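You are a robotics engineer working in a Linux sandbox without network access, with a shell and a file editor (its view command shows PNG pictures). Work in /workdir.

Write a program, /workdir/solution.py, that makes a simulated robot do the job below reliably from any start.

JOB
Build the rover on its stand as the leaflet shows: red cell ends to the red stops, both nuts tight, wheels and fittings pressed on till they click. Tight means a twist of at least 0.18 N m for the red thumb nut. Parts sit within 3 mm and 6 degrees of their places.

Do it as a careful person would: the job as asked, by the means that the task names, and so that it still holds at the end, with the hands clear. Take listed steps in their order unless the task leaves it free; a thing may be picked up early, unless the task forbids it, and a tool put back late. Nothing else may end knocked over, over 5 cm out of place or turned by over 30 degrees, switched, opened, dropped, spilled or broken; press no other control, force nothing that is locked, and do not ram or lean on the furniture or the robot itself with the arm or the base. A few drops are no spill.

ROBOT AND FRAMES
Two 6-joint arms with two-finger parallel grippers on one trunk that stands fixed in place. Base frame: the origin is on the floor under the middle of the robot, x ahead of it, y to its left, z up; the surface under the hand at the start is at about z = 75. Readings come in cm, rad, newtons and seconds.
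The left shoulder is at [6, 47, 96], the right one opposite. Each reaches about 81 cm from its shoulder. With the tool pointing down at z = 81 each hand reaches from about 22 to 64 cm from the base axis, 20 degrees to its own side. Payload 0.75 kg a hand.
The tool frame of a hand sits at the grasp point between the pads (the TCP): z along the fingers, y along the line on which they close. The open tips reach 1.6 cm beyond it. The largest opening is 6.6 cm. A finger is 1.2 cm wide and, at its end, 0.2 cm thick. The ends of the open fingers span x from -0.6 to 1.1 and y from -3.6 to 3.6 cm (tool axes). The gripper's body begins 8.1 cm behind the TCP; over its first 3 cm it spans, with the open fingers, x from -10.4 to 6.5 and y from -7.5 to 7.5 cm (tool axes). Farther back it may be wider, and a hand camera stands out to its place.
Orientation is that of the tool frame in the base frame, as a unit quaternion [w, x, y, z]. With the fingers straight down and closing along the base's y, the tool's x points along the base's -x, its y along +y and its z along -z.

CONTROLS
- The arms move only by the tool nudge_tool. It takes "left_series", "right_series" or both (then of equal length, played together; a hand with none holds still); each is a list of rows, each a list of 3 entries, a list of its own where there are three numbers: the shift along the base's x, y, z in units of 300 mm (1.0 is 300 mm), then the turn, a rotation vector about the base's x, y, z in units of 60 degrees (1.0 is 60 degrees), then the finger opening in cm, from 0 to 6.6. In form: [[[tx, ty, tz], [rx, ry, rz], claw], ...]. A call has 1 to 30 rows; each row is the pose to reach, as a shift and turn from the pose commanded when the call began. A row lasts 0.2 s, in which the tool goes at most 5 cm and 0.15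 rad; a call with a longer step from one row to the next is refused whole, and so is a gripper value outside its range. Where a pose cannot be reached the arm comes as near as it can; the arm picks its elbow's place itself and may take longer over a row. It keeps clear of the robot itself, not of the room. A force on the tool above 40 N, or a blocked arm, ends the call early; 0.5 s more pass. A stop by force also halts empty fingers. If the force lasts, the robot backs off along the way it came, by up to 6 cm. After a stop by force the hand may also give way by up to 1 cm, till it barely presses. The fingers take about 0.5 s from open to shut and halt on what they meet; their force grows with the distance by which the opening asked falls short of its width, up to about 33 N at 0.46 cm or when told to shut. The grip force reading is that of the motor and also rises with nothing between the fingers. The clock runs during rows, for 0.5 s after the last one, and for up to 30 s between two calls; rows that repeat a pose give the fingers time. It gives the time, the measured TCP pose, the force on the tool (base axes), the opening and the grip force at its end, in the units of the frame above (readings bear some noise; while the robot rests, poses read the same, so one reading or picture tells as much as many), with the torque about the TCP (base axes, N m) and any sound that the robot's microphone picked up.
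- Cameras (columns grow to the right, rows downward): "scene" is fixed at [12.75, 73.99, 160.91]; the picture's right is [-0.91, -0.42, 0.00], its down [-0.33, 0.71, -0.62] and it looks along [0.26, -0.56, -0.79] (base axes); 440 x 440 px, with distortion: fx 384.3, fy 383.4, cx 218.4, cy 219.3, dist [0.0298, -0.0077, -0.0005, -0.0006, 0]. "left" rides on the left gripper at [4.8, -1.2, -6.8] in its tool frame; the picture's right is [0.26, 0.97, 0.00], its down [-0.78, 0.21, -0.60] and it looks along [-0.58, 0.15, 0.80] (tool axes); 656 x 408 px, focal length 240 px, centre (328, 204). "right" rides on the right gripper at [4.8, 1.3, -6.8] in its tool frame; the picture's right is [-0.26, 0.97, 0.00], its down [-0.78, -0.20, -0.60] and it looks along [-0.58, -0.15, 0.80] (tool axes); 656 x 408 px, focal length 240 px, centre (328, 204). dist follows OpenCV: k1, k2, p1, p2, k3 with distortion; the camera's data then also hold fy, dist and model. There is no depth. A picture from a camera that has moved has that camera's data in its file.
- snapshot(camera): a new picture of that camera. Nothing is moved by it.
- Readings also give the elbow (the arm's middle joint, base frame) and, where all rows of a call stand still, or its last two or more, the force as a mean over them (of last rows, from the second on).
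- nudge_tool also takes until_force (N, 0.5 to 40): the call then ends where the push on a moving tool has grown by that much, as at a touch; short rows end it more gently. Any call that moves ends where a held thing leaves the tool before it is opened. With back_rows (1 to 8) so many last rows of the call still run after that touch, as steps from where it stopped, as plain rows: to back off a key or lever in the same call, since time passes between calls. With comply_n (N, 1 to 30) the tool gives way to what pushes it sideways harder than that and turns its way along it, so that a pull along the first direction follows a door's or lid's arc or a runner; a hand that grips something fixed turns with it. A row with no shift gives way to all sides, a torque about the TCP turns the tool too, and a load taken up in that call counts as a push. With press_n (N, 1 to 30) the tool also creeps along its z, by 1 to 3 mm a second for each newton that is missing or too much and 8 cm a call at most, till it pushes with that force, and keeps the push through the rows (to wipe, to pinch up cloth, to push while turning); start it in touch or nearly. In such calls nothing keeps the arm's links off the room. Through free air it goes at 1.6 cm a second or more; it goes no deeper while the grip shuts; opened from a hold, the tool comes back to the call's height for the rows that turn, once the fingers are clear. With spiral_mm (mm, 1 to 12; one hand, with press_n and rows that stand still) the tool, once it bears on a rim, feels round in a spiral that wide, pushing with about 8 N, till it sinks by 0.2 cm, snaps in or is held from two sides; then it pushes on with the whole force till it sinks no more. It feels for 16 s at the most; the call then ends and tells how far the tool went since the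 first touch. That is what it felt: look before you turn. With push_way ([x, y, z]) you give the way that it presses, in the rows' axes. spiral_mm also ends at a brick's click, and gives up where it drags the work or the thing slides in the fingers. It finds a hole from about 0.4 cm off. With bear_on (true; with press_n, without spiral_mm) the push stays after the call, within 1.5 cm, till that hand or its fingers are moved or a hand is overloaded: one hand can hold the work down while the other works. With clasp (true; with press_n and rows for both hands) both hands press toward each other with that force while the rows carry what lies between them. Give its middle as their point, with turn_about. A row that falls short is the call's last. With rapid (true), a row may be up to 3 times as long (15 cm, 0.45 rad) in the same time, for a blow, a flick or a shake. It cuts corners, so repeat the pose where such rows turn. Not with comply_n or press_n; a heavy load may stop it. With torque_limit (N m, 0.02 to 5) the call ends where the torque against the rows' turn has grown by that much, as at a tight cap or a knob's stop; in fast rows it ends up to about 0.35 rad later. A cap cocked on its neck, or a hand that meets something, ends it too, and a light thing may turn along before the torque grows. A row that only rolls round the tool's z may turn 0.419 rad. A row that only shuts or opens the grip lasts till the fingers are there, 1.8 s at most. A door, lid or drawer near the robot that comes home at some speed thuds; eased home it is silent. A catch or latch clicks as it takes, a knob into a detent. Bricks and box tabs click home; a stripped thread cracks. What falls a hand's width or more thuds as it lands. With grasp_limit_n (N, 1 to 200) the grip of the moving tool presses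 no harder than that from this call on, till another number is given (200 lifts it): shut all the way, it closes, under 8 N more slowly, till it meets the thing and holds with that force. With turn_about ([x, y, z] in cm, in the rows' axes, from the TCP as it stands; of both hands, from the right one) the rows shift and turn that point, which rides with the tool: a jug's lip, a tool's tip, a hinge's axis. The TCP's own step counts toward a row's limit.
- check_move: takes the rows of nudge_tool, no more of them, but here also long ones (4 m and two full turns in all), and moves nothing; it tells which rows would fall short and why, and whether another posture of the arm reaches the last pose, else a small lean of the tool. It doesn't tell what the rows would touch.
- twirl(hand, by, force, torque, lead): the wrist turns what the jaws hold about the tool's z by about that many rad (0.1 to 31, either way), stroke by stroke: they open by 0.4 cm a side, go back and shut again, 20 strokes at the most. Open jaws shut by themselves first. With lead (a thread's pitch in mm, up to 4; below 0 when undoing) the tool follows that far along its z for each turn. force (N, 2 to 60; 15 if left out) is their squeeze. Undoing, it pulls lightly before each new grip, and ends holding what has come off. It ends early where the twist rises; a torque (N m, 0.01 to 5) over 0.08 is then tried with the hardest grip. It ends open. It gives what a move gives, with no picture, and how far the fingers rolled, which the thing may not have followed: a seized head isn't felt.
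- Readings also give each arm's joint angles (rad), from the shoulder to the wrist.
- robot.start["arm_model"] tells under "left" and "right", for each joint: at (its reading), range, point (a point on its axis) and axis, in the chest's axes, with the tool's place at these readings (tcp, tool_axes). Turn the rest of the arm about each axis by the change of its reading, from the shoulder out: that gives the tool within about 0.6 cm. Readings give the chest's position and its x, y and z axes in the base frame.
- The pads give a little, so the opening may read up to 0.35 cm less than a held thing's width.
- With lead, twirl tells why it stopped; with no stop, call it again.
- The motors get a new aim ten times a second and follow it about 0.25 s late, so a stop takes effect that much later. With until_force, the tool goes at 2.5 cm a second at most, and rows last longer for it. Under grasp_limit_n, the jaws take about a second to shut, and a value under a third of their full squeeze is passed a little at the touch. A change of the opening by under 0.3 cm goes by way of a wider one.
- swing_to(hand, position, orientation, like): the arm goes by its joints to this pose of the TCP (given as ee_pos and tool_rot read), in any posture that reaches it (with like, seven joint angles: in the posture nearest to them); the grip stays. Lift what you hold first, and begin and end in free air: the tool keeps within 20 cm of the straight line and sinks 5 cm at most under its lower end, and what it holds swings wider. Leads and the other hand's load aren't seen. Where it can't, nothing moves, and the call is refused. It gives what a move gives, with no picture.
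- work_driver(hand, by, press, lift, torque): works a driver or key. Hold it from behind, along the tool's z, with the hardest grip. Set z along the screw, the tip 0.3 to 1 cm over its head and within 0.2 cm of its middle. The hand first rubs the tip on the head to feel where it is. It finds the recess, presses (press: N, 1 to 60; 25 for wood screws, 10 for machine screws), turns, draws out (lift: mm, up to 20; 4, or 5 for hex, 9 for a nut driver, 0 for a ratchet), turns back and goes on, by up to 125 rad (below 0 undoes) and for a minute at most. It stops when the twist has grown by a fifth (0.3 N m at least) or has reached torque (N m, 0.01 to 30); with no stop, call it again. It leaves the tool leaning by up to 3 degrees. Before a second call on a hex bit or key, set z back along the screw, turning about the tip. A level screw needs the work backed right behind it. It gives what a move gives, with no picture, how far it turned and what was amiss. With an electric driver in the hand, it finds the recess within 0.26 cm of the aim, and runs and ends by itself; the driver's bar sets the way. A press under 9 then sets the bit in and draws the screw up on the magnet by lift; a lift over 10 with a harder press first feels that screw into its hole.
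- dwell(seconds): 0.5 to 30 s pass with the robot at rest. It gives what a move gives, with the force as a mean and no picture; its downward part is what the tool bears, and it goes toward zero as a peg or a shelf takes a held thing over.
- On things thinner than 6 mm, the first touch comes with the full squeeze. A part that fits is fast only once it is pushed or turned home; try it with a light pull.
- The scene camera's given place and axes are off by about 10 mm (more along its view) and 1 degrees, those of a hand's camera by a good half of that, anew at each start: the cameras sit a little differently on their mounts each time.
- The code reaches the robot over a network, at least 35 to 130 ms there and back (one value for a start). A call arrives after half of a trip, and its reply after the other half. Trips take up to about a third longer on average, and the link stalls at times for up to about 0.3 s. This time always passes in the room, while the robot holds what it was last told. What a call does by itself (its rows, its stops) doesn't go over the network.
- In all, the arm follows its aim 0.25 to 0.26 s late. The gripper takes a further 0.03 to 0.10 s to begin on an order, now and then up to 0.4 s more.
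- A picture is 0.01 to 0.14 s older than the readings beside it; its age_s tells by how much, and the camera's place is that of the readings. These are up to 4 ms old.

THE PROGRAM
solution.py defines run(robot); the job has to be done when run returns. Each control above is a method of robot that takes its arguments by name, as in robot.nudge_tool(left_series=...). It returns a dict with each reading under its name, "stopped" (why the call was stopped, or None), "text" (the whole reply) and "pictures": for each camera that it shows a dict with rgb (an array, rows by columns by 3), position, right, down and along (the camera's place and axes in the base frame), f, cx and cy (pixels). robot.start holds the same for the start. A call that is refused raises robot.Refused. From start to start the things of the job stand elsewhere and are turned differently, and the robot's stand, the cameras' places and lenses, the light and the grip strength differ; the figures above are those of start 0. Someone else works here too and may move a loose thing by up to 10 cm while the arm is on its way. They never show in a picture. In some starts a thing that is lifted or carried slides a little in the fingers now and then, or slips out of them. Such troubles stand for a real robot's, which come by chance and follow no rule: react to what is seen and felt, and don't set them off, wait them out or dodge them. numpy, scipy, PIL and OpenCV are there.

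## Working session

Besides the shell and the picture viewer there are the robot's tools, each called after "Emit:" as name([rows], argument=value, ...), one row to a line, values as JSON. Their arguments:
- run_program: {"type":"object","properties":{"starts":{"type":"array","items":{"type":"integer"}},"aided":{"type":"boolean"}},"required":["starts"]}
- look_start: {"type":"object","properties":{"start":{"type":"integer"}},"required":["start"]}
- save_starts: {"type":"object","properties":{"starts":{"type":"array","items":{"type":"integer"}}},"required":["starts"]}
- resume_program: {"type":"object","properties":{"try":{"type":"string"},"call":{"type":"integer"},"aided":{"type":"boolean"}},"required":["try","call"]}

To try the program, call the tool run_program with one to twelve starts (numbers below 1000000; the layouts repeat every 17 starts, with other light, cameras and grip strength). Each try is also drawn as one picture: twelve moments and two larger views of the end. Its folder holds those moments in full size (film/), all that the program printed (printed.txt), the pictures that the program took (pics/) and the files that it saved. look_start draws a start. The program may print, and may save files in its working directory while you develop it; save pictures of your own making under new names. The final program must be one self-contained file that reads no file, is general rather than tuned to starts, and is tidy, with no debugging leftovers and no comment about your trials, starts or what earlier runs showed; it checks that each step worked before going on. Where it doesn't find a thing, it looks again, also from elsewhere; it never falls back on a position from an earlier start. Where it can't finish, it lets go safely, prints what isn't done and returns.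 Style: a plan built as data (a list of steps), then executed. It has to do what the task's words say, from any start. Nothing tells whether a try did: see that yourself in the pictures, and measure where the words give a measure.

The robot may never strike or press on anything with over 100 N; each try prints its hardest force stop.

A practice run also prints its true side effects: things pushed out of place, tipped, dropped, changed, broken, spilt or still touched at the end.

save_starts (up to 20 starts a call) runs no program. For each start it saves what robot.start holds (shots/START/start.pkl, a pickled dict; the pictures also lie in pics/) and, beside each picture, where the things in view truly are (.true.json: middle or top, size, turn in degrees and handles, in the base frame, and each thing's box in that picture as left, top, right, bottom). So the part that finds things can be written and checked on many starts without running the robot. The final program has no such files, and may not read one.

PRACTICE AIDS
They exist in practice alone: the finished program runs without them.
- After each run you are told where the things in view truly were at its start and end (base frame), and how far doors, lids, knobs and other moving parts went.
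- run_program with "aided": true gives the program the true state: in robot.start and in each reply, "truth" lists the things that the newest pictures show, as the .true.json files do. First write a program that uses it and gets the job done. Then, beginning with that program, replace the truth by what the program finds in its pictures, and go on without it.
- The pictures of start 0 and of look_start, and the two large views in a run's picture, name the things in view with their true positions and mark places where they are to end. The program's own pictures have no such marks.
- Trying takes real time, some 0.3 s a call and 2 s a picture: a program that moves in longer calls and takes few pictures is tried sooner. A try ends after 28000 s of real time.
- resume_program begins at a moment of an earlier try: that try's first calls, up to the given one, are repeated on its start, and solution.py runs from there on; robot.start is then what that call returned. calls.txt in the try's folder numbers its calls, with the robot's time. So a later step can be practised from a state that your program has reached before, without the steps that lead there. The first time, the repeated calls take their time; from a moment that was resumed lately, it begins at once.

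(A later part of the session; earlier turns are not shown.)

```bash
cd /workdir; cat src/b_parts.py
```

```text
# ---------------------------------------------------------------- the things on the table

SIGNS = (1, -1)
LYING = rot_y(PI / 2)


def guide(xs, ys, zs, material, lead_x=0.0, lead_y=0.0):
    """A wall whose first x and y faces are bevelled at the top."""
    top = (xs[0] + np.sign(xs[1] - xs[0]) * lead_x, xs[1]), (ys[0] + np.sign(ys[1] - ys[0]) * lead_y, ys[1])
    return Solid([*itertools.product(xs, ys, (zs[0], zs[1] - 0.18)), *itertools.product(*top, zs[1:])], material)


def stand_shape():
    pins = [lathe([(0, 0.375), (0.6, 0.375), (0.9, 0.22)], "metal", 0, 2.2 * s) for s in SIGNS]
    return [slab((-7.5, 7.5), (-5, 5), (-2.7, -1.76), 0.15, "slate"),
            slab((-5.53, 5.53), (-4.21, 4.21), (-1.76, 0), 0.1, "wood"), *pins]


def chassis_shape():
    holes = [rod((0, 0.4), 0.43, "open", 0, 2.2 * s) for s in SIGNS]
    solids = [slab((-9.49, 11.4), (-5.8, 5.8), (0, 0.4), 1.0, "orange", holes)]
    for a in SIGNS:
        solids += [box((9.22 * a, 9.5 * a), (-4, 4), (0.4, 2.92), "orange"),
                   rod((0.4, 2.95), 0.7, "orange", 0, 4.7 * a), rod((2.95, 3.92), 0.29, "metal", 0, 4.7 * a),
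                   lathe([(0.4, 0.3), (1.3, 0.3), (1.56, 0.15)], "orange", 10.5, 2.8 * a),
                   box((6.2 * a - 1.33, 6.2 * a + 1.33), (-0.19, 0.19), (0.4, 1.6), "orange")]
        for b in SIGNS:
            solids.append(guide((2 * a - 1.23, 2 * a + 1.23), (3.35 * b, 3.68 * b), (0.4, 2.1),
                                "red" if a == b else "black", lead_y=0.12))
            for c in SIGNS:
                xs = (6.2 * a + 1.33 * c, 6.2 * a + 1.65 * c)
                solids += [guide(xs, (0.19 * b, b), (0.4, 2.1), "orange", 0.12),
                           guide(xs, (4.6 * b, 5.56 * b), (0.4, 2.1), "orange", 0.12),
                           guide((6.2 * a + 0.41 * c, xs[1]), (5.56 * b, 5.8 * b), (0.4, 2.12), "orange", 0.12, 0.12),
                           guide((2 * a + 0.98 * c, 2 * a + 1.23 * c), (2.41 * b, 3.35 * b), (0.4, 1.46), "black", 0.1)]
    return solids


def motor_shape():
    return [rod((0, 0.42), 1.18, "black"), rod((0.42, 3.1), 1.22, "metal"), rod((3.1, 5.2), 1.25, "steel"),
            rod((5.2, 5.42), 0.38, "yellow"), rod((5.42, 6.8), 0.28, "metal")]


def cell_shape():
    return [rod((0, 5.45), 0.9, "teal"), rod((5.45, 6.39), 0.9, "red"), rod((6.39, 6.5), 0.42, "metal")]


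def bumper_shape():
    holes = [rod((0, 1.36), 0.32, "open", 0, 2.8 * s) for s in SIGNS]
    lamps = [rod((0.81, 1.02), 0.42, "yellow").at(shift(0, 0.8 * s, 2.15) @ LYING) for s in SIGNS]
    return [slab((-0.8, 0.9), (-4.8, 4.8), (0, 1.36), 0.4, "white", holes),
            box((-0.63, 0.81), (-1.58, 1.58), (1.36, 2.7), "white"),
            box((0.9, 1.35), (-4.74, 4.74), (0.13, 1.33), "black"), *lamps]


def deck_shape():
    holes = [rod((0, 0.3), 0.34, "open", 0, 4.7 * s) for s in SIGNS]
    headers = [box((-7.62, -3.22), (1.73 * s, 2.31 * s), (0.3, 1.08), "black") for s in SIGNS]
    return [slab((-9.5, 9.5), (-5.6, 5.6), (0, 0.3), 1.0, "blue", holes), *headers,
            rod((0.3, 2.84), 1.28, "blue", 2.4, 0, [rod((1.64, 2.84), 0.85, "open", 2.4, 0)]),
            box((7.39, 8.81), (-1.07, 1.07), (0.3, 1.2), "slate"),
            rod((0.3, 1.45), 0.69, "yellow", -8.27, 4.5, [rod((0.3, 1.45), 0.43, "open", -8.27, 4.5)])]


def nut_shape():
    return [rod((0.62, 1.6), 1.25, "red", holes=[rod((0.62, 1.6), 0.32, "open")]), rod((0, 0.62), 0.8, "red")]


def sensor_shape():
    eyes = [rod((-0.54, 0.66), 0.8, "metal").at(shift(0, 1.3 * s, 1.9) @ LYING) for s in SIGNS]
    return [box((-0.7, -0.54), (-2.25, 2.25), (0.9, 2.9), "blue"), box((-0.5, 0.5), (-0.9, 0.9), (0.6, 0.9), "black"),
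            box((-0.04, 0.04), (-0.7, 0.7), (0, 0.6), "yellow"), *eyes]


def board_shape():
    solids = [box((-3, 3), (-2.4, 2.4), (1.11, 1.27), "green"), box((-3, -1.6), (-0.62, 0.62), (1.27, 2.2), "metal"),
              box((-0.1, 1.28), (-0.69, 0.69), (1.27, 1.38), "black"), rod((1.27, 1.89), 0.3, "slate", 2.19, 0.82),
              box((2.03, 2.28), (-1.13, -0.43), (1.27, 1.56), "metal")]
    for s in SIGNS:
        solids += [box((-2.03, 2.03), (1.76 * s, 2.22 * s), (1.27, 1.84), "black"),
                   box((-2.03, 2.03), (1.87 * s, 2.13 * s), (0.7, 1.11), "black"),
                   box((-1.95, 1.95), (1.97 * s, 2.03 * s), (0, 0.7), "faint")]
    return solids


def antenna_shape():
    return [rod((0, 0.9), 0.3, "faint"), rod((0.9, 3.2), 0.5, "black"),
            lathe([(3.2, 0.38), (8.8, 0.3), (9, 0.15)], "black")]


def lidar_shape():
    return [rod((0, 1.0), 0.8, "white"), rod((1.0, 2.1), 2.2, "white"), rod((2.1, 2.9), 2.0, "slate"),
            lathe([(2.9, 2.2), (3.5, 2.2), (3.8, 1.9)], "white")]


def wheel_shape():
    return [rod((0, 1.2), 0.77, "yellow"), rod((1.2, 3.41), 2.22, "yellow"),
            lathe([(1.22, 2.65), (1.48, 2.94), (3.1, 2.94), (3.39, 2.65)], "black")]


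class Kind:
    """A sort of thing. Its key material draws the eye; downs are the sides it can lie on, the usual one first."""

    def __init__(self, name, solids, key, downs, is_round=False, raised=0.2):
        self.name, self.solids, self.key, self.round, self.raised = name, solids, CODE[key], is_round, raised
        corners = np.concatenate([solid.corners for solid in solids])
        self.low, self.high = corners.min(0), corners.max(0)
        self.middle, self.size = (self.low + self.high) / 2, norm(self.high - self.low) / 2
        self.points, self.normals, self.materials = skin(solids, max(0.3, self.size / 28))
        self.fine, self.coarse = (self.points[thinned(self.points, spacing)] for spacing in (0.4, 1.3))
        self.rests = []
        for down in downs:
            lying = pose(axes=turn_onto(unit(down), [0, 0, -1]))
            self.rests.append(shift(z=-carry(lying, corners)[:, 2].min()) @ lying)


UNDER, OVER, FRONT, BACK, FLANK = (0, 0, -1), (0, 0, 1), (1, 0, 0), (-1, 0, 0), (0, 1, 0)
STAND = Kind("stand", stand_shape(), "wood", [UNDER], raised=0)
CHASSIS = Kind("chassis", chassis_shape(), "orange", [UNDER, OVER])
MOTOR = Kind("motor", motor_shape(), "black", [FRONT, UNDER], True)
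CELL = Kind("cell", cell_shape(), "teal", [FRONT, UNDER], True)
BUMPER = Kind("bumper", bumper_shape(), "black", [UNDER, BACK, FRONT, OVER])
DECK = Kind("deck", deck_shape(), "blue", [UNDER, OVER], raised=0.9)
NUT = Kind("nut", nut_shape(), "red", [UNDER, OVER, FRONT], True)
SENSOR = Kind("sensor", sensor_shape(), "blue", [FRONT, BACK, OVER, FLANK])
BOARD = Kind("board", board_shape(), "green", [UNDER, OVER])
ANTENNA = Kind("antenna", antenna_shape(), "black", [UNDER, FRONT], True)
LIDAR = Kind("lidar", lidar_shape(), "white", [UNDER, OVER, FRONT], True)
WHEEL = Kind("wheel", wheel_shape(), "black", [FRONT, OVER, (0.5, 0, -1)], True)
```

```bash
cd /workdir; cat src/c_vision.py
```

```text
# ---------------------------------------------------------------- seeing

class View:
    """One picture of a hand camera, with how well each pixel suits each material."""

    def __init__(self, picture, camera, gain=(1, 1, 1)):
        self.camera = camera
        self.f, self.middle = picture["f"], np.array([picture["cx"], picture["cy"]]) - 0.5
        self.rgb = picture["rgb"].astype(np.float32) * np.float32(gain)
        self.height, self.width = self.rgb.shape[:2]
        self.blockers = []
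        soft = cv2.GaussianBlur(self.rgb, (0, 0), 0.7)
        hue, saturation, value = cv2.split(cv2.cvtColor(soft, cv2.COLOR_RGB2HSV))
        saturation = saturation * value / (value + 12)
        suits = [ramp(saturation, 0.6 * least, 1.1 * least)
                 * ramp(np.abs((hue - middle + 180) % 360 - 180), 1.5 * spread, 0.7 * spread)
                 for middle, spread, least in HUES.values()]
        grey = ramp(saturation, 0.45, 0.25)
        suits += [ramp(value, 105, 50), ramp(value, 150, 100), grey * ramp(value, 45, 95),
                  0.5 + 0.5 * grey, 0.5 + 0.5 * grey, np.ones_like(value), np.ones_like(value)]
        self.suits = np.array(suits, np.float32)

    def project(self, points):
        local = (points - self.camera[:3, 3]) @ self.camera[:3, :3]
        return local[..., :2] / np.maximum(local[..., 2:], 0.3) * self.f + self.middle

    def rays(self, pixels):
        flat = (np.asarray(pixels, float) - self.middle) / self.f
        return unit(np.concatenate([flat, np.ones_like(flat[..., :1])], -1)) @ self.camera[:3, :3].T

    def inside(self, pixels, margin=2):
        return ((pixels >= margin) & (pixels <= [self.width - 1 - margin, self.height - 1 - margin])).all(-1)

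    def suit(self, materials, pixels):
        at = np.rint(pixels).astype(int)
        return self.suits[materials, at[..., 1].clip(0, self.height - 1), at[..., 0].clip(0, self.width - 1)]

    def block(self, solids):
        """Notes the hand's own parts, which hide some of the picture."""
        self.blockers = solids
        coarse = np.stack(np.meshgrid(np.arange(0, self.width, 4), np.arange(0, self.height, 4)), -1)
        mask = cast(solids, self.camera[:3, 3], self.rays(coarse.reshape(-1, 2)))[1] >= 0
        self.mask = cv2.dilate(mask.reshape(coarse.shape[:2]).astype(np.uint8), np.ones((3, 3), np.uint8)) > 0

    def hidden(self, pixels):
        at = (pixels / 4 + 0.5).astype(int)
        return self.mask[at[..., 1].clip(0, self.mask.shape[0] - 1), at[..., 0].clip(0, self.mask.shape[1] - 1)]

    def colours(self, pixels):
        pixels = pixels.astype(np.float32)
        return cv2.remap(self.rgb, pixels[..., 0], pixels[..., 1], cv2.INTER_LINEAR, borderMode=cv2.BORDER_REPLICATE)


class Outline:
    """Points on those edges of some solids that a view should show, and what lies on their two sides."""

    def __init__(self, view, solids, others=(), spacing=4.0, most=500):
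        eye = view.camera[:3, 3]
        lines = [s.outlines(eye) for s in solids] + [h.outlines(eye, True) for s in solids for h in s.holes]
        owners = list(range(len(solids))) + [i for i, s in enumerate(solids) for _ in s.holes]
        owner = np.repeat(owners, [len(a) for a in lines])
        lines = np.concatenate(lines)
        ends = view.project(lines)
        lengths = np.minimum(np.linalg.norm(ends[:, 1] - ends[:, 0], axis=1), 500)
        total = np.cumsum(lengths)
        marks = np.arange(spacing / 2, total[-1], max(spacing, total[-1] / (3 * most)))
        line = np.searchsorted(total, marks)
        share = ((total[line] - marks) / lengths[line])[:, None]
        points = lines[line, 0] * share + lines[line, 1] * (1 - share)
        pixels = view.project(points)
        keep = view.inside(pixels, 3) & ((points - eye) @ view.camera[:3, 2] > 1)
        points, pixels, line = points[keep], pixels[keep], line[keep]
        tangent = unit(lines[line, 1] - lines[line, 0])
        along = unit(view.project(points + 0.01 * tangent) - pixels)
        normal = along[:, ::-1] * [1, -1]
        scene = list(solids) + list(others) + view.blockers
        rays = view.rays(np.concatenate([pixels - 1.2 * normal, pixels + 1.2 * normal, pixels]))
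        depth, index, facing = (a.reshape(3, len(points), *a.shape[1:]) for a in cast(scene, eye, rays))
        distance = np.linalg.norm(points - eye, axis=1)
        slack = 0.1 + 0.025 * distance
        material = np.array([CODE[s.material] for s in scene] + [OPEN])[index[:2]]
        front = depth[:2] < distance + slack
        shown = (depth[2] > distance - 0.05) & (depth[:2] > distance - slack).all(0)
        shown &= (front & (index[:2] >= 0) & (index[:2] < len(solids))).any(0)
        unlike = material[0] != material[1]
        crease = ((facing[0] * facing[1]).sum(1) < 0.8) | (front[0] != front[1])
        dark = np.isin(material, (CODE["black"], CODE["slate"])).all(0)
        keep = shown & (unlike | crease) & ~dark & (material != CODE["faint"]).all(0)
        if len(scene) > len(solids):
            fringe = view.rays(np.concatenate([pixels - 3.5 * normal, pixels + 3.5 * normal]))
            keep &= (cast(scene[len(solids):], eye, fringe)[0].reshape(2, -1) > distance - 2 * slack).all(0)
        self.view, self.count = view, int(keep.sum())
        self.points, self.pixels, self.normal = points[keep], pixels[keep], normal[keep]
        self.tangent, self.share, self.line, self.owner = tangent[keep], share, line[keep], owner[line[keep]]
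        self.material = material[:, keep]
        self.weight = np.where(unlike[keep], 1.0, 0.4)

    def slopes(self, origin):
        """How many pixels each point moves across its edge for a small step of the body about origin."""
        axes, eye = self.view.camera[:3, :3], self.view.camera[:3, 3]
        local = (self.points - eye) @ axes
        across = (self.normal * local[:, :2]).sum(1) / local[:, 2]
        gradient = (np.c_[self.normal, -across] * (self.view.f / local[:, 2:])) @ axes.T
        return np.c_[gradient, np.cross(self.points - origin, gradient)]

    def evidence(self, reach):
        """Strength (0 to 1) and exact offset of the picture's edges at each whole pixel across the outline."""
        offsets = np.arange(-reach - 2, reach + 3)
        spots = self.pixels[:, None] + offsets[:, None] * self.normal[:, None]
        along = (self.normal[:, ::-1] * [1, -1])[:, None]
        rows = [self.view.colours(spots + k * along) for k in (-1.2, 0, 1.2)]
        colours = sum(rows) / 3
        change = np.linalg.norm(colours[:, 2:] - colours[:, :-2], axis=2) / 2
        sideways = np.linalg.norm(rows[2] - rows[0], axis=2)[:, 2:-2] / 2.4
        before, here, after = change[:, :-2], change[:, 1:-1], change[:, 2:]
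        peak = (here >= before) & (here > after)
        exact = offsets[2:-2] + peak * 0.5 * (before - after) / np.minimum(before - 2 * here + after, -1e-3)
        light = np.minimum(colours[:, :-4].max(2), colours[:, 4:].max(2))
        contrast = (here / (3.5 + 0.05 * light)) ** 2
        strength = peak * contrast / (1 + contrast) * ramp(sideways / (here + 1e-3), 0.9, 0.4)
        first, second = (self.view.suit(material[:, None], spots) for material in self.material)
        polarity = first[:, :-4] - first[:, 4:] + second[:, 4:] - second[:, :-4]
        needed = (DISTINCT[self.material].max(0) * (self.material[0] != self.material[1]))[:, None]
        strength *= (0.2 + 0.8 * first[:, :-4]) * (0.2 + 0.8 * second[:, 4:]) * (1 - needed * ramp(polarity, 0.35, 0))
        return strength * self.view.inside(spots[:, 2:-2], 1), exact


class Fit:
    """A pose found in pictures: score is the share of the outline that was seen where it should be."""

    def __init__(self, where, score=0.0, count=0, information=None):
        self.pose, self.score, self.count = where, score, count
        self.information = np.zeros((6, 6)) if information is None else information


def spread(place, angle):
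    """A covariance of a step from its standard deviations in cm and degrees."""
    return np.diag(np.r_[np.ones(3) * place, np.ones(3) * angle * DEG] ** 2)


def match(strength, exact, predicted, width):
    """Soft choice of an edge for each outline point: its weight and its offset."""
    chance = strength * np.exp(-0.5 * ((exact - predicted[:, None]) / width) ** 2)
    total = chance.sum(1)
    return total / (total + 0.12), (chance * exact).sum(1) / (total + 1e-9), chance.max(1)


def fit(views, solids, guess, covariance, others=(), rounds=3, tries=1500, riders=()):
    """Fits a body's edges to the pictures, from a guess of known covariance; others and riders may hide them."""
    random = np.random.default_rng(0)
    prior, where, result = np.linalg.inv(covariance), guess, Fit(guess)
    root = np.linalg.cholesky(covariance)
    for number in range(rounds):
        body = placed(solids, where)
        outlines = [o for o in (Outline(view, body, [*others, *placed(riders, where)]) for view in views) if o.count > 3]
        if sum(o.count for o in outlines) < 12:
            return Fit(guess)
        slopes = np.concatenate([o.slopes(where[:3, 3]) for o in outlines])
        weight = np.concatenate([o.weight for o in outlines])
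        doubt = np.sqrt(((slopes @ root) ** 2).sum(1).mean())
        reach = int(np.clip(2.5 * doubt * 0.45 ** number, 4, 26))
        strength, exact = (np.concatenate(a) for a in zip(*(o.evidence(reach) for o in outlines)))
        so_far = step_between(guess, where)
        trust = min(1.0, 60 / weight.sum())
        starts, widths = [np.zeros(6)], (2.0, 1.4, 1.0, 0.8, 0.7, 0.7)
        if reach > 4 and tries:
            draws = random.normal(size=(tries, 6)) * random.choice([0.5, 1, 1.3], (tries, 1)) @ root.T * 0.45 ** number
            width = max(1.5, reach / 8)
            table = cv2.GaussianBlur(np.pad(strength, ((0, 0), (8, 8))), (17, 1), width) * width * 2.5
            table = np.minimum(table, 1) * weight[:, None]
            some = random.permutation(len(weight))[:150]
            column = np.rint(draws @ slopes[some].T).astype(int).clip(-reach - 8, reach + 8) + reach + 8
            starts += list(draws[np.argsort(-table[some, column].sum(1))[:6 if number == 0 else 2]])
            widths = (1.5 * width, 1.5 * width, width) + widths
        best = None
        for step in starts:
            for width in widths:
                sure, offset, _ = match(strength, exact, slopes @ step, width)
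                weighted = slopes * (sure * weight * trust / (0.5 * width) ** 2)[:, None]
                information = weighted.T @ slopes
                step = np.linalg.solve(information + prior, weighted.T @ offset - prior @ so_far)
            score = match(strength, exact, slopes @ step, 1.0)[2] @ weight / weight.sum()
            merit = score - 0.004 * (step + so_far) @ prior @ (step + so_far)
            if best is None or merit > best[0]:
                best = merit, score, step, information
        where = moved(where, best[2])
        result = Fit(where, best[1], len(weight), best[3])
        if number and np.abs(slopes @ best[2]).max() < 0.7:
            break
    return result


def filling(view, kind, where, others=()):
    """How well the picture's colours suit a thing at some pose, and what share of it is in sight."""
    some = thinned(kind.points, kind.size / 11)
    points, materials = carry(where, kind.points[some]), kind.materials[some]
    eye = view.camera[:3, 3]
    facing = ((kind.normals[some] @ where[:3, :3].T) * unit(eye - points)).sum(1) > 0.2
    points, materials = points[facing], materials[facing]
    pixels, rays, distance = view.project(points), unit(points - eye), np.linalg.norm(points - eye, axis=1)
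    outer = cast(placed(kind.solids, where), eye, rays)[0] > distance - 0.05
    seen = outer & view.inside(pixels) & (rays @ view.camera[:3, 2] > 0.3)
    seen &= cast(list(others) + view.blockers, eye, rays)[0] > distance - 0.05
    suits, materials = view.suit(materials[seen], pixels[seen]), materials[seen]
    shares = [(suits[materials == m].mean(), np.sqrt((materials == m).sum())) for m in np.unique(materials)
              if m < CODE["metal"]]
    fill = sum(a * b for a, b in shares) / sum(b for _, b in shares) if shares else 0.5
    return fill, seen.sum() / max(outer.sum(), 1)


def scan(view, kind, rest, wanted, most):
    """Poses at which the picture's colours suggest a thing lying in a given way; wanted says where to seek."""
    points, normals = carry(rest, kind.points), kind.normals @ rest[:3, :3].T
    points[:, 2] += TABLE + kind.raised
    body = placed(kind.solids, shift(z=TABLE + kind.raised) @ rest)
    open_to_sky = np.zeros(len(points), bool)
    for eye in np.array([(0, 0, 140), (40, 0, 115), (-40, 0, 115), (0, 40, 115), (0, -40, 115)], float):
        open_to_sky |= cast(body, eye, unit(points - eye))[0] > np.linalg.norm(points - eye, axis=1) - 0.05
    random, chosen, weights = np.random.default_rng(0), [], []
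    for material in np.unique(kind.materials[kind.materials < CODE["faint"]]):
        own = np.flatnonzero((kind.materials == material) & open_to_sky)
        count = min(len(own), 30 if material == kind.key else 12)
        chosen += list(random.choice(own, count, replace=False))
        weights += [(0.3 if material >= CODE["white"] else 1) * min(1, len(own) / 25) / max(count, 1)] * count
    keyed = np.flatnonzero((kind.materials == kind.key) & open_to_sky & (normals[:, 2] > -0.1))
    offsets = points[keyed] - points[keyed].mean(0)
    anchor = points[keyed[np.argmin(np.linalg.norm(offsets, axis=1) - 2 * normals[keyed, 2])]]
    angles = np.arange(16) * PI / 8
    ways = np.c_[np.cos(angles), np.sin(angles), 0 * angles]
    halo = points[keyed[np.argmax(offsets @ ways.T, 0)]] + (0.9 + 0.08 * kind.size) * ways
    probes = (np.r_[points[chosen], halo] - anchor * [1, 1, 0]).astype(np.float32)
    materials, count = np.r_[kind.materials[chosen], np.full(16, kind.key)], len(chosen)

    upright = kind.round and abs(rest[2, 2]) > 0.99
    pitch = np.clip(kind.size / 12, 0.33, 0.9)
    cells = np.stack(np.meshgrid(np.arange(*AREA[0], pitch), np.arange(*AREA[1], pitch), anchor[2]), -1).reshape(-1, 3)
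    pixels, eye = view.project(cells), view.camera[:3, 3]
    cells = cells[view.inside(pixels) & (view.suit(kind.key, pixels) > 0.4) & ~view.hidden(pixels)
                  & (np.linalg.norm(cells - eye, axis=1) < 52) & ((cells - eye) @ view.camera[:3, 2] > 3)]
    cells = (cells[wanted(cells)] * [1, 1, 0]).astype(np.float32)
    if not len(cells):
        return []
    yaws = np.zeros(1) if upright else np.arange(0, 2 * PI, (10 if kind.size > 4.5 else 15) * DEG)
    scores = np.zeros((len(yaws), len(cells)))
    for k, yaw in enumerate(yaws):
        axes = rot_z(yaw)[:3, :3]
        pixels = view.project(cells[:, None] + probes @ axes.T.astype(np.float32))
        known = view.inside(pixels) & ~view.hidden(pixels)
        suits = np.where(known, view.suit(materials, pixels), 0.4)
        facing = np.array(weights) * (unit(eye - cells - [0, 0, anchor[2]]) @ (normals[chosen] @ axes.T).T > 0.15)
        scores[k] = (suits[:, :count] * facing).sum(1) / (facing.sum(1) + 1e-6)
        scores[k] -= DISTINCT[kind.key] * suits[:, count:].mean(1)
    found = []
    while len(found) < most and scores.max() > 0.35:
        k, i = np.unravel_index(scores.argmax(), scores.shape)
        found.append(pose(cells[i]) @ rot_z(yaws[k]) @ shift(-anchor[0], -anchor[1], TABLE + kind.raised) @ rest)
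        near = np.linalg.norm(cells - cells[i], axis=1) < 0.6 * kind.size
        scores[np.ix_(np.abs(wrap(yaws - yaws[k])) < 100 * DEG, near)] = 0
    return found
```

```bash
cd /workdir; cat src/d_robot.py src/e_world.py
```

```text
# ---------------------------------------------------------------- the robot's build

LOWEST = np.array([-3.054, -1.815, 0.035, -3.054, -1.833, -3.054])
HIGHEST = np.array([3.054, 1.222, 3.107, 3.054, 2.199, 3.054])
UPPER_ARM, FOREARM, WRIST = np.array([5.955, 0, 30.0]), 30.0, 19.97
CRANK = np.arctan2(UPPER_ARM[0], UPPER_ARM[2])
WIDEST, TIP = 6.6, np.array([0.28, 0, 1.6])
DOWN = np.diag([-1.0, 1, -1, 1])


class Linkage:
    """The joints of one arm."""

    def __init__(self, side):
        self.sign = -1 if side == "left" else 1
        self.shoulder = np.array([6, -47.0 * self.sign, 96])

    def frames(self, q):
        """The frames of the six joints and of the tool."""
        s = self.sign
        out = [pose(self.shoulder) @ rot_z(s * q[0])]
        for link in (rot_y(q[1]), pose(UPPER_ARM) @ rot_y(q[2]), shift(z=FOREARM) @ rot_z(s * q[3]),
                     rot_y(q[4]), rot_z(s * q[5]), shift(z=WRIST)):
            out.append(out[-1] @ link)
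        return np.array(out)

    def tool(self, q):
        return self.frames(q)[6]

    def jacobian(self, q):
        frames = self.frames(q)
        axes = frames[np.arange(6), :3, [2, 1, 1, 2, 1, 2]] * np.array([self.sign, 1, 1, self.sign, 1, self.sign])[:, None]
        return np.r_[np.cross(axes, frames[6, :3, 3] - frames[:6, :3, 3]).T, axes.T]

    def joints(self, tools):
        """Joint angles for one or many tool poses; the elbow is straight for those out of reach."""
        wrist = tools[..., :3, 3] - WRIST * tools[..., :3, 2] - self.shoulder
        swing, out, up = np.arctan2(wrist[..., 1], wrist[..., 0]), np.hypot(wrist[..., 0], wrist[..., 1]), wrist[..., 2]
        upper = norm(UPPER_ARM)
        elbow = np.arccos(np.clip((out ** 2 + up ** 2 - upper ** 2 - FOREARM ** 2) / (2 * upper * FOREARM), -1, 1))
        lift = np.arctan2(out, up) - np.arctan2(FOREARM * np.sin(elbow), upper + FOREARM * np.cos(elbow))
        c, s, cp, sp = np.cos(swing), np.sin(swing), np.cos(lift + elbow), np.sin(lift + elbow)
        forearm = np.stack([np.stack(row, -1) for row in ((c * cp, s * cp, -sp), (-s, c, 0 * c), (c * sp, s * sp, cp))], -2)
        hand = forearm @ tools[..., :3, :3]
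        return np.stack([self.sign * swing, lift - CRANK, elbow + CRANK,
                         self.sign * np.arctan2(hand[..., 1, 2], hand[..., 0, 2]),
                         np.arccos(np.clip(hand[..., 2, 2], -1, 1)),
                         self.sign * np.arctan2(hand[..., 2, 1], -hand[..., 2, 0])], -1)


def strain(q):
    """How awkward postures are; infinite near a joint's stop, a straight elbow or a straight wrist."""
    room = np.minimum(q - LOWEST, HIGHEST - q).min(-1)
    elbow, wrist = q[..., 2] - CRANK, q[..., 4]
    cost = 2 * ramp(elbow, 0.9, 0.3) ** 2 + ramp(wrist, 0.7, 0.2) ** 2 + ramp(room, 0.4, 0.1) ** 2
    return np.where((room > 0.1) & (elbow > 0.3) & (wrist > 0.2), cost, np.inf)


def finger(side, gap, zs):
    """The piece of a finger between two heights along the tool."""
    corners = []
    for z in zs:
        back = TIP[2] - z
        corners += [(x, side * (gap / 2 + y), z) for x in (-0.22 - 0.359 * back, 0.79 + 0.193 * back)
                    for y in (0.098 * back, 0.1 + 0.456 * back)]
    return Solid(corners, "black")


def fingers(gap, zs=(TIP[2], -4.6)):
    return [finger(s, gap, zs) for s in SIGNS]


def knuckles(gap):
    return [box((-3.2, 2.5), (s * (gap / 2 + 0.4), s * (gap / 2 + 3.1)), (-8.1, -4.4), "black") for s in SIGNS]


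# Crossbar, counterpart of the camera, camera and wrist.
HAND_BODY = [box((-3.2, 3.0), (-7.5, 7.5), (-12, -8.1), "black"), box((-10.4, -3), (-2.4, 2.4), (-13.3, -8.1), "black"),
             box((3, 6.5), (-2.7, 2.7), (-10, -5.4), "black"), box((-4, 4), (-4, 4), (-23, -12), "black")]


# ---------------------------------------------------------------- what is known, and how well

def lever(offset):
    """Turns a step about one point into the same step about the point that lies offset from it."""
    x, y, z = offset
    out = np.eye(6)
    out[:3, 3:] = [[0, z, -y], [-z, 0, x], [y, -x, 0]]
    return out


def both(axes):
    return np.kron(np.eye(2), axes[:3, :3])


class Filter:
    """A Kalman filter over the errors of all frames: the arms, their cameras and the things."""

    def __init__(self):
        self.covariance, self.frames = np.zeros((0, 0)), []

    def enrol(self, frame, covariance):
        old = len(self.covariance)
        self.covariance = np.pad(self.covariance, (0, len(covariance)))
        self.covariance[old:, old:] = covariance
        self.frames.append(frame)
        return slice(old, len(self.covariance))

    def rewrite(self, slot, slopes, noise):
        """Makes the errors in a slot a linear function of the present errors, plus noise."""
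        rows = slopes @ self.covariance
        own = rows @ slopes.T + noise
        self.covariance[slot], self.covariance[:, slot] = rows, rows.T
        self.covariance[slot, slot] = own

    def correct(self, slopes, information, pull):
        shared = self.covariance @ slopes.T
        gain = shared @ np.linalg.inv(np.eye(len(slopes)) + information @ slopes @ shared)
        self.covariance -= gain @ information @ shared.T
        self.covariance = (self.covariance + self.covariance.T) / 2
        change = gain @ pull
        for frame in self.frames:
            frame.adjust(change[frame.slot])


class Frame:
    """An estimated pose that rides on a parent frame, or stands in the room if it has none."""

    def __init__(self, estimator, parent, local, covariance):
        self.filter, self.parent, self.local = estimator, parent, local
        self.slot = estimator.enrol(self, covariance)

    @property
    def pose(self):
        return self.local if self.parent is None else self.parent.pose @ self.local

    def adjust(self, change):
        self.local = moved(self.local, change)

    def slopes(self, about):
        """The frame's step about a point, for unit errors in the filter."""
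        if self.parent is None:
            out, axes = np.zeros((6, len(self.filter.covariance))), np.eye(4)
        else:
            out, axes = self.parent.slopes(about), self.parent.pose
        out[:, self.slot] += lever(about - self.pose[:3, 3]) @ both(axes)
        return out

    def doubt(self, other, about=None):
        """Slopes and covariance of this frame's step as seen from another."""
        about = self.pose[:3, 3] if about is None else about
        slopes = self.slopes(about) - (0 if other is None else other.slopes(about))
        return slopes, slopes @ self.filter.covariance @ slopes.T

    def attach(self, parent, noise):
        """Lets the frame ride on another from now on; the noise is in base axes."""
        outer = np.eye(4) if parent is None else parent.pose
        axes = both(outer).T
        self.filter.rewrite(self.slot, axes @ self.doubt(parent)[0], axes @ noise @ axes.T)
        self.parent, self.local = parent, inv(outer) @ self.pose

    def reset(self, parent, local, covariance):
        self.parent, self.local = parent, local
        self.filter.rewrite(self.slot, np.zeros((6, len(self.filter.covariance))), covariance)

    def measure(self, other, found, covariance, floor):
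        """Takes in a fit, made from this frame's pose with that covariance, whose own error is at least floor."""
        pull = (found.information + np.linalg.inv(covariance)) @ step_between(self.pose, found.pose)
        damping = np.linalg.inv(np.eye(6) + found.information @ floor)
        self.filter.correct(self.doubt(other)[0], damping @ found.information, damping @ pull)


class ToolFrame(Frame):
    """The true pose of a tool: its reading, corrected for the joints' offsets and a small local error."""

    OFFSETS, WOBBLE = np.eye(6) * (1.7 * DEG) ** 2, spread(0.08, 0.25)

    def __init__(self, estimator, linkage):
        self.filter, self.linkage, self.parent = estimator, linkage, None
        self.offsets, self.wobble, self.joints, self.read, self.local = np.zeros(6), np.zeros(6), None, None, None
        self.slot = estimator.enrol(self, np.kron(np.diag([1, 0]), self.OFFSETS) + np.kron(np.diag([0, 1]), self.WOBBLE))

    def take(self, joints, place):
        if self.joints is not None:
            travel = np.abs(joints - self.joints).max()
            kept = np.exp(-travel / 0.5 - 0.02 * (travel > 0.0025))
            slopes = np.zeros((6, len(self.filter.covariance)))
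            slot = slice(self.slot.start + 6, self.slot.stop)
            slopes[:, slot] = kept * np.eye(6)
            self.filter.rewrite(slot, slopes, (1 - kept ** 2) * self.WOBBLE)
            self.wobble = kept * self.wobble
        self.joints, self.read = joints, pose(place, self.linkage.tool(joints)[:3, :3])
        self.adjust(np.zeros(12))

    def adjust(self, change):
        self.offsets, self.wobble = self.offsets + change[:6], self.wobble + change[6:]
        if self.joints is not None:
            bent = self.linkage.tool(self.joints + self.offsets) @ inv(self.linkage.tool(self.joints))
            self.local = moved(bent @ self.read, self.wobble)

    def slopes(self, about):
        out = np.zeros((6, len(self.filter.covariance)))
        out[:, self.slot] = lever(about - self.local[:3, 3]) @ np.c_[self.linkage.jacobian(self.joints + self.offsets), np.eye(6)]
        return out


class Thing(Frame):
    def __init__(self, estimator, kind, where, covariance):
        super().__init__(estimator, None, where, covariance)
        self.kind, self.sightings, self.fitted = kind, 0, False

    @property
    def middle(self):
        return carry(self.pose, self.kind.middle)

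    def solids(self):
        return placed(self.kind.solids, self.pose)


class Eye:
    """A hand's tool frame and the camera that rides on it."""

    MOUNT = spread([0.35, 0.3, 0.6], 0.45)

    def __init__(self, estimator, side, reply):
        self.side, self.linkage = side, Linkage(side)
        self.tool = ToolFrame(estimator, self.linkage)
        self.take(reply)
        picture = reply["pictures"][side]
        axes = Rotation.from_matrix(np.array([picture[k] for k in ("right", "down", "along")]).T).as_matrix()
        self.lens = Frame(estimator, self.tool, inv(self.tool.read) @ pose(picture["position"], axes), self.MOUNT)
        self.gain = np.ones(3)

    def take(self, reply):
        self.tool.take(np.delete(reply[self.side + "_joint angles"], 2), reply[self.side + "_ee_pos"])
        self.gap = reply[self.side + "_finger_gap"]

    def aim(self, view):
        """Gives a view the newest estimate of where it was taken from."""
        view.camera = self.lens.pose
        view.blockers = placed(fingers(self.gap) + knuckles(self.gap), self.tool.pose)

    def view(self, picture):
        view = View(picture, self.lens.pose, self.gain)
        self.aim(view)
        view.block(view.blockers)
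        return view

    def calibrate(self, view):
        """Finds the camera's place on the hand from the outline of the fingers."""
        view.camera, view.blockers = self.lens.pose, []
        tool = self.tool.pose
        covariance = 1.5 * self.tool.doubt(self.lens)[1] + spread(0.03, 0.1)
        ends = fingers(self.gap, (TIP[2], -2.2))
        found = max((fit([view], ends, moved(tool, np.linalg.cholesky(covariance) @ offset), covariance, rounds=4,
                         riders=fingers(self.gap, (-2.2, -6)))
                     for offset in np.random.default_rng(0).normal(size=(4, 6)) * [[0], [.7], [.7], [.7]]),
                    key=lambda f: f.score)
        if found.score > 0.62:
            self.tool.measure(self.lens, found, covariance, spread([0.04, 0.03, 0.08], 0.4))
        self.aim(view)
        view.block(view.blockers)
        return found.score
```

```bash
cd /workdir; cat dev/tools.py dev/sv.py dev/survey_test.py; cat solution.py; cat dev/dry.py dev/base0.py
```

```text
import sys,glob,pickle,json,os,time
for _f in sorted(glob.glob('/workdir/src/*.py')): exec(compile(open(_f).read(),_f,'exec'),globals())
np.set_printoptions(precision=2,suppress=True,linewidth=170)
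def campose(p): return pose(p['position'],Rotation.from_matrix(np.array([p['right'],p['down'],p['along']]).T).as_matrix())
def draw(view,solids,others=(),scale=2,crop=None,text='',raw=False,ev=True):
    im=np.clip(view.rgb,0,255).astype(np.uint8)[:,:,::-1]
    o=Outline(view,solids,others,spacing=3,most=1500)
    if crop is None:
        if o.count: lo=o.pixels.min(0)-14; hi=o.pixels.max(0)+14
        else: lo,hi=np.array([0,0]),np.array([656,408])
        crop=[int(max(0,lo[0])),int(max(0,lo[1])),int(min(656,hi[0])),int(min(408,hi[1]))]
    if scale>50: scale=min(scale/(crop[2]-crop[0]),0.75*scale/(crop[3]-crop[1]))
    im=cv2.resize(im[crop[1]:crop[3],crop[0]:crop[2]],None,fx=scale,fy=scale,interpolation=cv2.INTER_CUBIC)
    if not raw and o.count:
        s,e=o.evidence(3); good=match(s,e,np.zeros(o.count),1.)[2]
        for p,g in zip(o.pixels,good):
            q=((p-crop[:2]+0.5)*scale-0.5)*16
            cv2.circle(im,(int(q[0]),int(q[1])),14,(0,255,0) if g>0.3 else (255,0,255),-1,cv2.LINE_AA,4)
    im=im[::-1,::-1].copy(); cv2.putText(im,text,(3,14),0,0.5,(0,255,255),1)
    return im
def montage(ims,cols,out='/workdir/v.png'):
    rows=[]
    for i in range(0,len(ims),cols):
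        r=ims[i:i+cols]; h=max(a.shape[0] for a in r)
        rows.append(np.hstack([cv2.copyMakeBorder(a,0,h-a.shape[0]+2,0,2,0) for a in r]))
    w=max(r.shape[1] for r in rows)
    cv2.imwrite(out,np.vstack([cv2.copyMakeBorder(r,0,0,0,w-r.shape[1],0) for r in rows]))
def ortho(view,where,xs,ys,z,ppc=40,grid=True):
    X,Y=np.meshgrid(np.arange(xs[0],xs[1],1/ppc),np.arange(ys[1],ys[0],-1/ppc))
    px=view.project(carry(where,np.stack([X,Y,np.full_like(X,z)],-1))).astype(np.float32)
    im=np.clip(cv2.remap(view.rgb,px[...,0],px[...,1],cv2.INTER_CUBIC),0,255).astype(np.uint8)[:,:,::-1].copy()
    if grid:
        for x in range(int(np.ceil(xs[0])),int(xs[1])+1):
            for y in range(int(np.ceil(ys[0])),int(ys[1])+1):
                cv2.circle(im,(int(round((x-xs[0])*ppc)),int(round((ys[1]-y)*ppc))),2 if x==0 or y==0 else 1,(0,255,0),-1)
            cv2.putText(im,str(x),(int((x-xs[0])*ppc)-5,10),0,0.35,(0,255,255),1)
        for y in range(int(np.ceil(ys[0])),int(ys[1])+1): cv2.putText(im,str(y),(0,int((ys[1]-y)*ppc)+4),0,0.35,(0,255,255),1)
    return im
def q2T(p,q): return pose(p,Rotation.from_quat([q[1],q[2],q[3],q[0]]).as_matrix())
def refine_dims(build,dims,obs,free=None,rounds=5,sig=0.15,reach=4,verbose=True,fixprior=None):
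    """obs: list of dicts(view,pose,cov,[arg],[others],[group]); dims refined together with one pose per group."""
    names=list(free or dims); d0=dict(dims); dims=dict(dims)
    for it in range(rounds):
        n=len(names); groups={}
        for i,o in enumerate(obs): groups.setdefault(o.get('group',i),[]).append(o)
        H=np.diag([1/(sig[k] if isinstance(sig,dict) else sig)**2 for k in names]); b=H@np.array([d0[k]-dims[k] for k in names]); cache={}; store=[]; sc=[]
        for g in groups.values():
            A=np.zeros((n+6,n+6)); r=np.zeros(n+6)
            for o in g:
                key=o.get('arg')
                if key not in cache:
                    mk=(lambda d:build(d,key)) if key is not None else build
                    base=mk(dims); flat=lambda S:np.concatenate([s.corners for s in S]+[h.corners for s in S for h in s.holes])
                    c0=flat(base); cache[key]=(base,np.stack([(flat(mk({**dims,k:dims[k]+1e-3}))-c0)/1e-3 for k in names],-1) if names else np.zeros((len(c0),3,0)))
                base,D=cache[key]; body=placed(base,o['pose']); v=o['view']
                ol=Outline(v,body,o.get('others',()),most=900)
                if ol.count<8: continue
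                eye=v.camera[:3,3]; idx=[]; off=0
                for s,cut in [(s,False) for s in body]+[(h,True) for s in body for h in s.holes]:
                    f=s.planes[:,:3]@eye+s.planes[:,3]>0; a_,b_=f[s.edges[:,2]],f[s.edges[:,3]]
                    keep=s.sharp if cut else (s.sharp&(a_|b_))|(a_!=b_)
                    idx.append(s.edges[keep,:2]+off); off+=len(s.corners)
                idx=np.concatenate(idx)[ol.line]; C=np.concatenate([s.corners for s in body]+[h.corners for s in body for h in s.holes])
                t=(np.linalg.norm(ol.points-C[idx[:,0]],axis=1)/np.linalg.norm(C[idx[:,1]]-C[idx[:,0]],axis=1))[:,None,None]
                dP=D[idx[:,0]]*(1-t)+D[idx[:,1]]*t
                J=ol.slopes(o['pose'][:3,3]); Jd=np.einsum('ni,nik->nk',J[:,:3]@o['pose'][:3,:3],dP)
                s_,e_=ol.evidence(reach+3); wd=max(0.8,reach*0.6*0.65**it)
                sure,offs,bst=match(s_,e_,np.zeros(ol.count),wd); sc.append(match(s_,e_,np.zeros(ol.count),1.)[2]@ol.weight/ol.weight.sum())
                JJ=np.c_[Jd,J]; W=sure*ol.weight*0.3/0.5**2
                A+=(JJ*W[:,None]).T@JJ; r+=JJ.T@(W*offs)
            P=np.linalg.inv(g[0]['cov']); g[0].setdefault('pose0',g[0]['pose'])
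            A[n:,n:]+=P; r[n:]-=P@step_between(g[0]['pose0'],g[0]['pose'])
            K=np.linalg.inv(A[n:,n:]); H+=A[:n,:n]-A[:n,n:]@K@A[n:,:n]; b+=r[:n]-A[:n,n:]@K@r[n:]; store.append((g,K,A[n:,:n],r[n:]))
        x=np.linalg.solve(H,b) if n else np.zeros(0)
        for k,v in zip(names,x): dims[k]=dims[k]+v
        for g,K,B,r in store:
            new=moved(g[0]['pose'],K@(r-B@x))
            for o in g: o['pose']=new
    if verbose and n:
        sd=np.sqrt(np.diag(np.linalg.inv(H)))
        print('score %.2f'%np.mean(sc),' '.join('%s=%.3f%s'%(k,dims[k],'' if s<0.02 else '(%.2f)'%s) for k,s in zip(names,sd)))
    return dims
def loadstart(s): return pickle.load(open(f'/workdir/shots/{s}/start.pkl','rb'))
exec(open('/workdir/dev/fing.py').read().split("if __name__")[0])
fd=dict(z0=1.6,xa=-.22,xb=.79,xc=-1.87,xd=1.68,i0=0,i1=0.45,t0=.1,t1=2.2)
def blockers(g):
    return fingers(fd,g,(1.6,-4.5))+[box((-3.4,2.2),(s*(g/2+.5),s*(g/2+3)),(-7,-4.5),'black') for s in (1,-1)]
L6=pickle.load(open('/workdir/runs/006_start2/log.pkl','rb'))
MT={}
for side in Ms:
    vs=[View(l[3]['pictures'][side],Ms[side]) for l in L6 if l[1]==side][::3]
    f=fit(vs,fingers(fd,6.6),np.eye(4),spread([.35,.3,.6],.4),others=roots(fd,6.6),rounds=4); MT[side]=inv(f.pose)@Ms[side]
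def sview(i):
    n,side,r,s=L6[i]; p=s['pictures'][side]; T=q2T(r[side+'_ee_pos'],r[side+'_tool_rot'])
    v=View(p,T@MT[side]); v.blockers=placed(blockers(6.6),T); v.tool=T; return v
def at(x,y,z,yaw): return shift(x,y,z)@rot_z(yaw*DEG)
exec(open('/workdir/dev/tools.py').read())
STARTS=[17,18,20,21,22,23,24,25,27,28,31,33]
def truth(s):
    T={}
    for f in glob.glob(f'/workdir/shots/{s}/pics/*.true.json')+glob.glob(f'/workdir/shots/{s-17}/pics/*.true.json'):
        for t in json.load(open(f))['things']: T[(t['name'],tuple(np.round(np.array(t['centre'][:2])/1.5)))]=t
    return list(T.values())
def replay(s):
    F=Filter(); st=loadstart(s); eyes={k:Eye(F,k,st) for k in ('left','right')}; L=pickle.load(open(f'/workdir/runs/010_start{s}/log.pkl','rb'))
    return F,eyes,L
if __name__=='__main__':
    for s in STARTS:
        F,eyes,L=replay(s); sc=[]; t=time.time()
        for side,r,p in L:
            e=eyes[side]; e.take(r); sc.append(e.calibrate(e.view(p)))
        print(s,np.array(sc),'%.1fs'%(time.time()-t),eyes['left'].lens.local[:3,3],np.sqrt(np.diag(F.covariance)[eyes['left'].lens.slot]).round(3))
import numpy as np, cv2, pickle, time
from scipy.spatial.transform import Rotation as Rot
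def q2R(q): return Rot.from_quat([q[1],q[2],q[3],q[0]]).as_matrix()
def R2q(R):
    q=Rot.from_matrix(R).as_quat(); return [float(q[3]),float(q[0]),float(q[1]),float(q[2])]
def rv(v): return Rot.from_rotvec(v).as_matrix()
DOWN=np.diag([-1.,1,-1])
def down(yaw=0,pitch=0): return rv([0,0,np.radians(yaw)])@rv([0,-np.radians(pitch),0])@DOWN
class Arm:
    def __init__(s,robot,side):
        s.r=robot; s.side=side; s.last=robot.start
        s.pc=s.p.copy(); s.Rc=s.R.copy(); s.claw=6.6
    @property
    def p(s): return np.array(s.last[s.side+'_ee_pos'],float)
    @property
    def R(s): return q2R(s.last[s.side+'_tool_rot'])
    def go(s,p,R=None,claw=None,step=4.,hold=0,**kw):
        if R is None: R=s.Rc
        if claw is not None: s.claw=claw
        dp=np.array(p,float)-s.pc; w=Rot.from_matrix(R@s.Rc.T).as_rotvec()
        n=int(max(1,np.ceil(np.linalg.norm(dp)/step),np.ceil(np.linalg.norm(w)/0.14)))
        rows=[[list(dp*(i+1)/n/30),list(w*(i+1)/n/(np.pi/3)),s.claw] for i in range(n)]
        rows+=[rows[-1]]*hold
        s.last=s.r.nudge_tool(**{s.side+'_series':rows},**kw)
        s.pc=np.array(p,float); s.Rc=R
        return s.last
SIDE={'left':1,'right':-1}
LIM=np.array([[-3.054,3.054],[-1.815,1.2217],[0.035,3.1067],[-3.054,3.054],[-1.8326,2.199],[-3.054,3.054]])
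UP=np.hypot(5.955,30.); UPA=np.arctan2(5.955,30.)
def Rz(a): c,s=np.cos(a),np.sin(a); return np.array([[c,-s,0],[s,c,0],[0,0,1.]])
def Ry(a): c,s=np.cos(a),np.sin(a); return np.array([[c,0,s],[0,1.,0],[-s,0,c]])
def Rx(a): c,s=np.cos(a),np.sin(a); return np.array([[1.,0,0],[0,c,-s],[0,s,c]])
def ik(side,p,R):
    s=-SIDE[side]; w=np.array(p)-19.97*R[:,2]-[6,47*SIDE[side],96]
    a=np.arctan2(w[1],w[0]); r=np.hypot(w[0],w[1]); d=np.hypot(r,w[2])
    c=(d*d-UP*UP-900)/(60*UP)
    if abs(c)>1: return None
    e=np.arccos(c); up=np.arctan2(r,w[2])-np.arctan2(30*np.sin(e),UP+30*np.cos(e))
    q2=up-UPA; q4=e+UPA
    M=(Rz(a)@Ry(q2+q4)).T@R
    q6=np.arccos(np.clip(M[2,2],-1,1)); q5=np.arctan2(M[1,2],M[0,2]); q7=np.arctan2(M[2,1],-M[2,0])
    return np.array([s*a,q2,q4,s*q5,q6,s*q7])
def ok(side,p,R,m=0.05):
    q=ik(side,p,R); return q is not None and np.all(q>LIM[:,0]+m) and np.all(q<LIM[:,1]-m) and q[2]>0.4
CAM={'left':np.array([4.8,-1.2,-6.8]),'right':np.array([4.8,1.3,-6.8])}
def viewpose(side,T,d,az,el,aim=(-0.30,0.0,1)):
    """tool pose whose camera sees T from azimuth az (direction of view), el degrees below the horizon"""
    R=down(az,90-el-np.degrees(np.arctan(-aim[0])))
    dirc=R@np.array([aim[0],0.12*SIDE[side],1.]); dirc/=np.linalg.norm(dirc)
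    return np.array(T)-dirc*d-R@CAM[side],R
def fk(side,q):
    s=-SIDE[side]; R=Rz(s*q[0])@Ry(q[1]); p=np.array([6,47.*SIDE[side],96])+R@[5.955,0,30]
    R=R@Ry(q[2]); p=p+R@[0,0,30.]; R=R@Rz(s*q[3])@Ry(q[4])@Rz(s*q[5])
    return p+R@[0,0,19.97],R

def run(robot):
    L,R=Arm(robot,'left'),Arm(robot,'right'); log=[]
    def shot(a,x,y,yaw,t,z=100):
        r=a.go([x,y,z],down(yaw,t),step=4.9)
        log.append((a.side,{k:v for k,v in r.items() if k!='pictures'},robot.snapshot(camera=a.side)['pictures'][a.side]))
    shot(R,33,-18,10,-8); shot(R,53,-20,10,8); shot(R,42,-25,50,0); R.go([30,-45,104],down(15,0),step=4.9)
    for x,y,yaw,t in ((33,12,-15,-8),(33,40,0,-8),(33,68,0,-8),(49,66,0,3),(49,40,-10,3),(47,15,-20,6)): shot(L,x,y,yaw,t)
    pickle.dump(log,open('log.pkl','wb'))
import pickle,runpy,sys,os
class R:
    class Refused(Exception): pass
    start=pickle.load(open('/workdir/shots/2/start.pkl','rb'))
    def __getattr__(s,k): return lambda **kw: s.start
os.chdir('/tmp'); runpy.run_path('/workdir/solution.py')['run'](R()); print('dry ok')
import numpy as np, cv2, pickle, time
from scipy.spatial.transform import Rotation as Rot
def q2R(q): return Rot.from_quat([q[1],q[2],q[3],q[0]]).as_matrix()
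def R2q(R):
    q=Rot.from_matrix(R).as_quat(); return [float(q[3]),float(q[0]),float(q[1]),float(q[2])]
def rv(v): return Rot.from_rotvec(v).as_matrix()
DOWN=np.diag([-1.,1,-1])
def down(yaw=0,pitch=0): return rv([0,0,np.radians(yaw)])@rv([0,-np.radians(pitch),0])@DOWN
class Arm:
    def __init__(s,robot,side):
        s.r=robot; s.side=side; s.last=robot.start
        s.pc=s.p.copy(); s.Rc=s.R.copy(); s.claw=6.6
    @property
    def p(s): return np.array(s.last[s.side+'_ee_pos'],float)
    @property
    def R(s): return q2R(s.last[s.side+'_tool_rot'])
    def go(s,p,R=None,claw=None,step=4.,hold=0,**kw):
        if R is None: R=s.Rc
        if claw is not None: s.claw=claw
        dp=np.array(p,float)-s.pc; w=Rot.from_matrix(R@s.Rc.T).as_rotvec()
        n=int(max(1,np.ceil(np.linalg.norm(dp)/step),np.ceil(np.linalg.norm(w)/0.14)))
        rows=[[list(dp*(i+1)/n/30),list(w*(i+1)/n/(np.pi/3)),s.claw] for i in range(n)]
        rows+=[rows[-1]]*hold
        s.last=s.r.nudge_tool(**{s.side+'_series':rows},**kw)
        s.pc=np.array(p,float); s.Rc=R
        return s.last
SIDE={'left':1,'right':-1}
LIM=np.array([[-3.054,3.054],[-1.815,1.2217],[0.035,3.1067],[-3.054,3.054],[-1.8326,2.199],[-3.054,3.054]])
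UP=np.hypot(5.955,30.); UPA=np.arctan2(5.955,30.)
def Rz(a): c,s=np.cos(a),np.sin(a); return np.array([[c,-s,0],[s,c,0],[0,0,1.]])
def Ry(a): c,s=np.cos(a),np.sin(a); return np.array([[c,0,s],[0,1.,0],[-s,0,c]])
def Rx(a): c,s=np.cos(a),np.sin(a); return np.array([[1.,0,0],[0,c,-s],[0,s,c]])
def ik(side,p,R):
    s=-SIDE[side]; w=np.array(p)-19.97*R[:,2]-[6,47*SIDE[side],96]
    a=np.arctan2(w[1],w[0]); r=np.hypot(w[0],w[1]); d=np.hypot(r,w[2])
    c=(d*d-UP*UP-900)/(60*UP)
    if abs(c)>1: return None
    e=np.arccos(c); up=np.arctan2(r,w[2])-np.arctan2(30*np.sin(e),UP+30*np.cos(e))
    q2=up-UPA; q4=e+UPA
    M=(Rz(a)@Ry(q2+q4)).T@R
    q6=np.arccos(np.clip(M[2,2],-1,1)); q5=np.arctan2(M[1,2],M[0,2]); q7=np.arctan2(M[2,1],-M[2,0])
    return np.array([s*a,q2,q4,s*q5,q6,s*q7])
def ok(side,p,R,m=0.05):
    q=ik(side,p,R); return q is not None and np.all(q>LIM[:,0]+m) and np.all(q<LIM[:,1]-m) and q[2]>0.4
CAM={'left':np.array([4.8,-1.2,-6.8]),'right':np.array([4.8,1.3,-6.8])}
def viewpose(side,T,d,az,el,aim=(-0.30,0.0,1)):
    """tool pose whose camera sees T from azimuth az (direction of view), el degrees below the horizon"""
    R=down(az,90-el-np.degrees(np.arctan(-aim[0])))
    dirc=R@np.array([aim[0],0.12*SIDE[side],1.]); dirc/=np.linalg.norm(dirc)
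    return np.array(T)-dirc*d-R@CAM[side],R
def fk(side,q):
    s=-SIDE[side]; R=Rz(s*q[0])@Ry(q[1]); p=np.array([6,47.*SIDE[side],96])+R@[5.955,0,30]
    R=R@Ry(q[2]); p=p+R@[0,0,30.]; R=R@Rz(s*q[3])@Ry(q[4])@Rz(s*q[5])
    return p+R@[0,0,19.97],R
```

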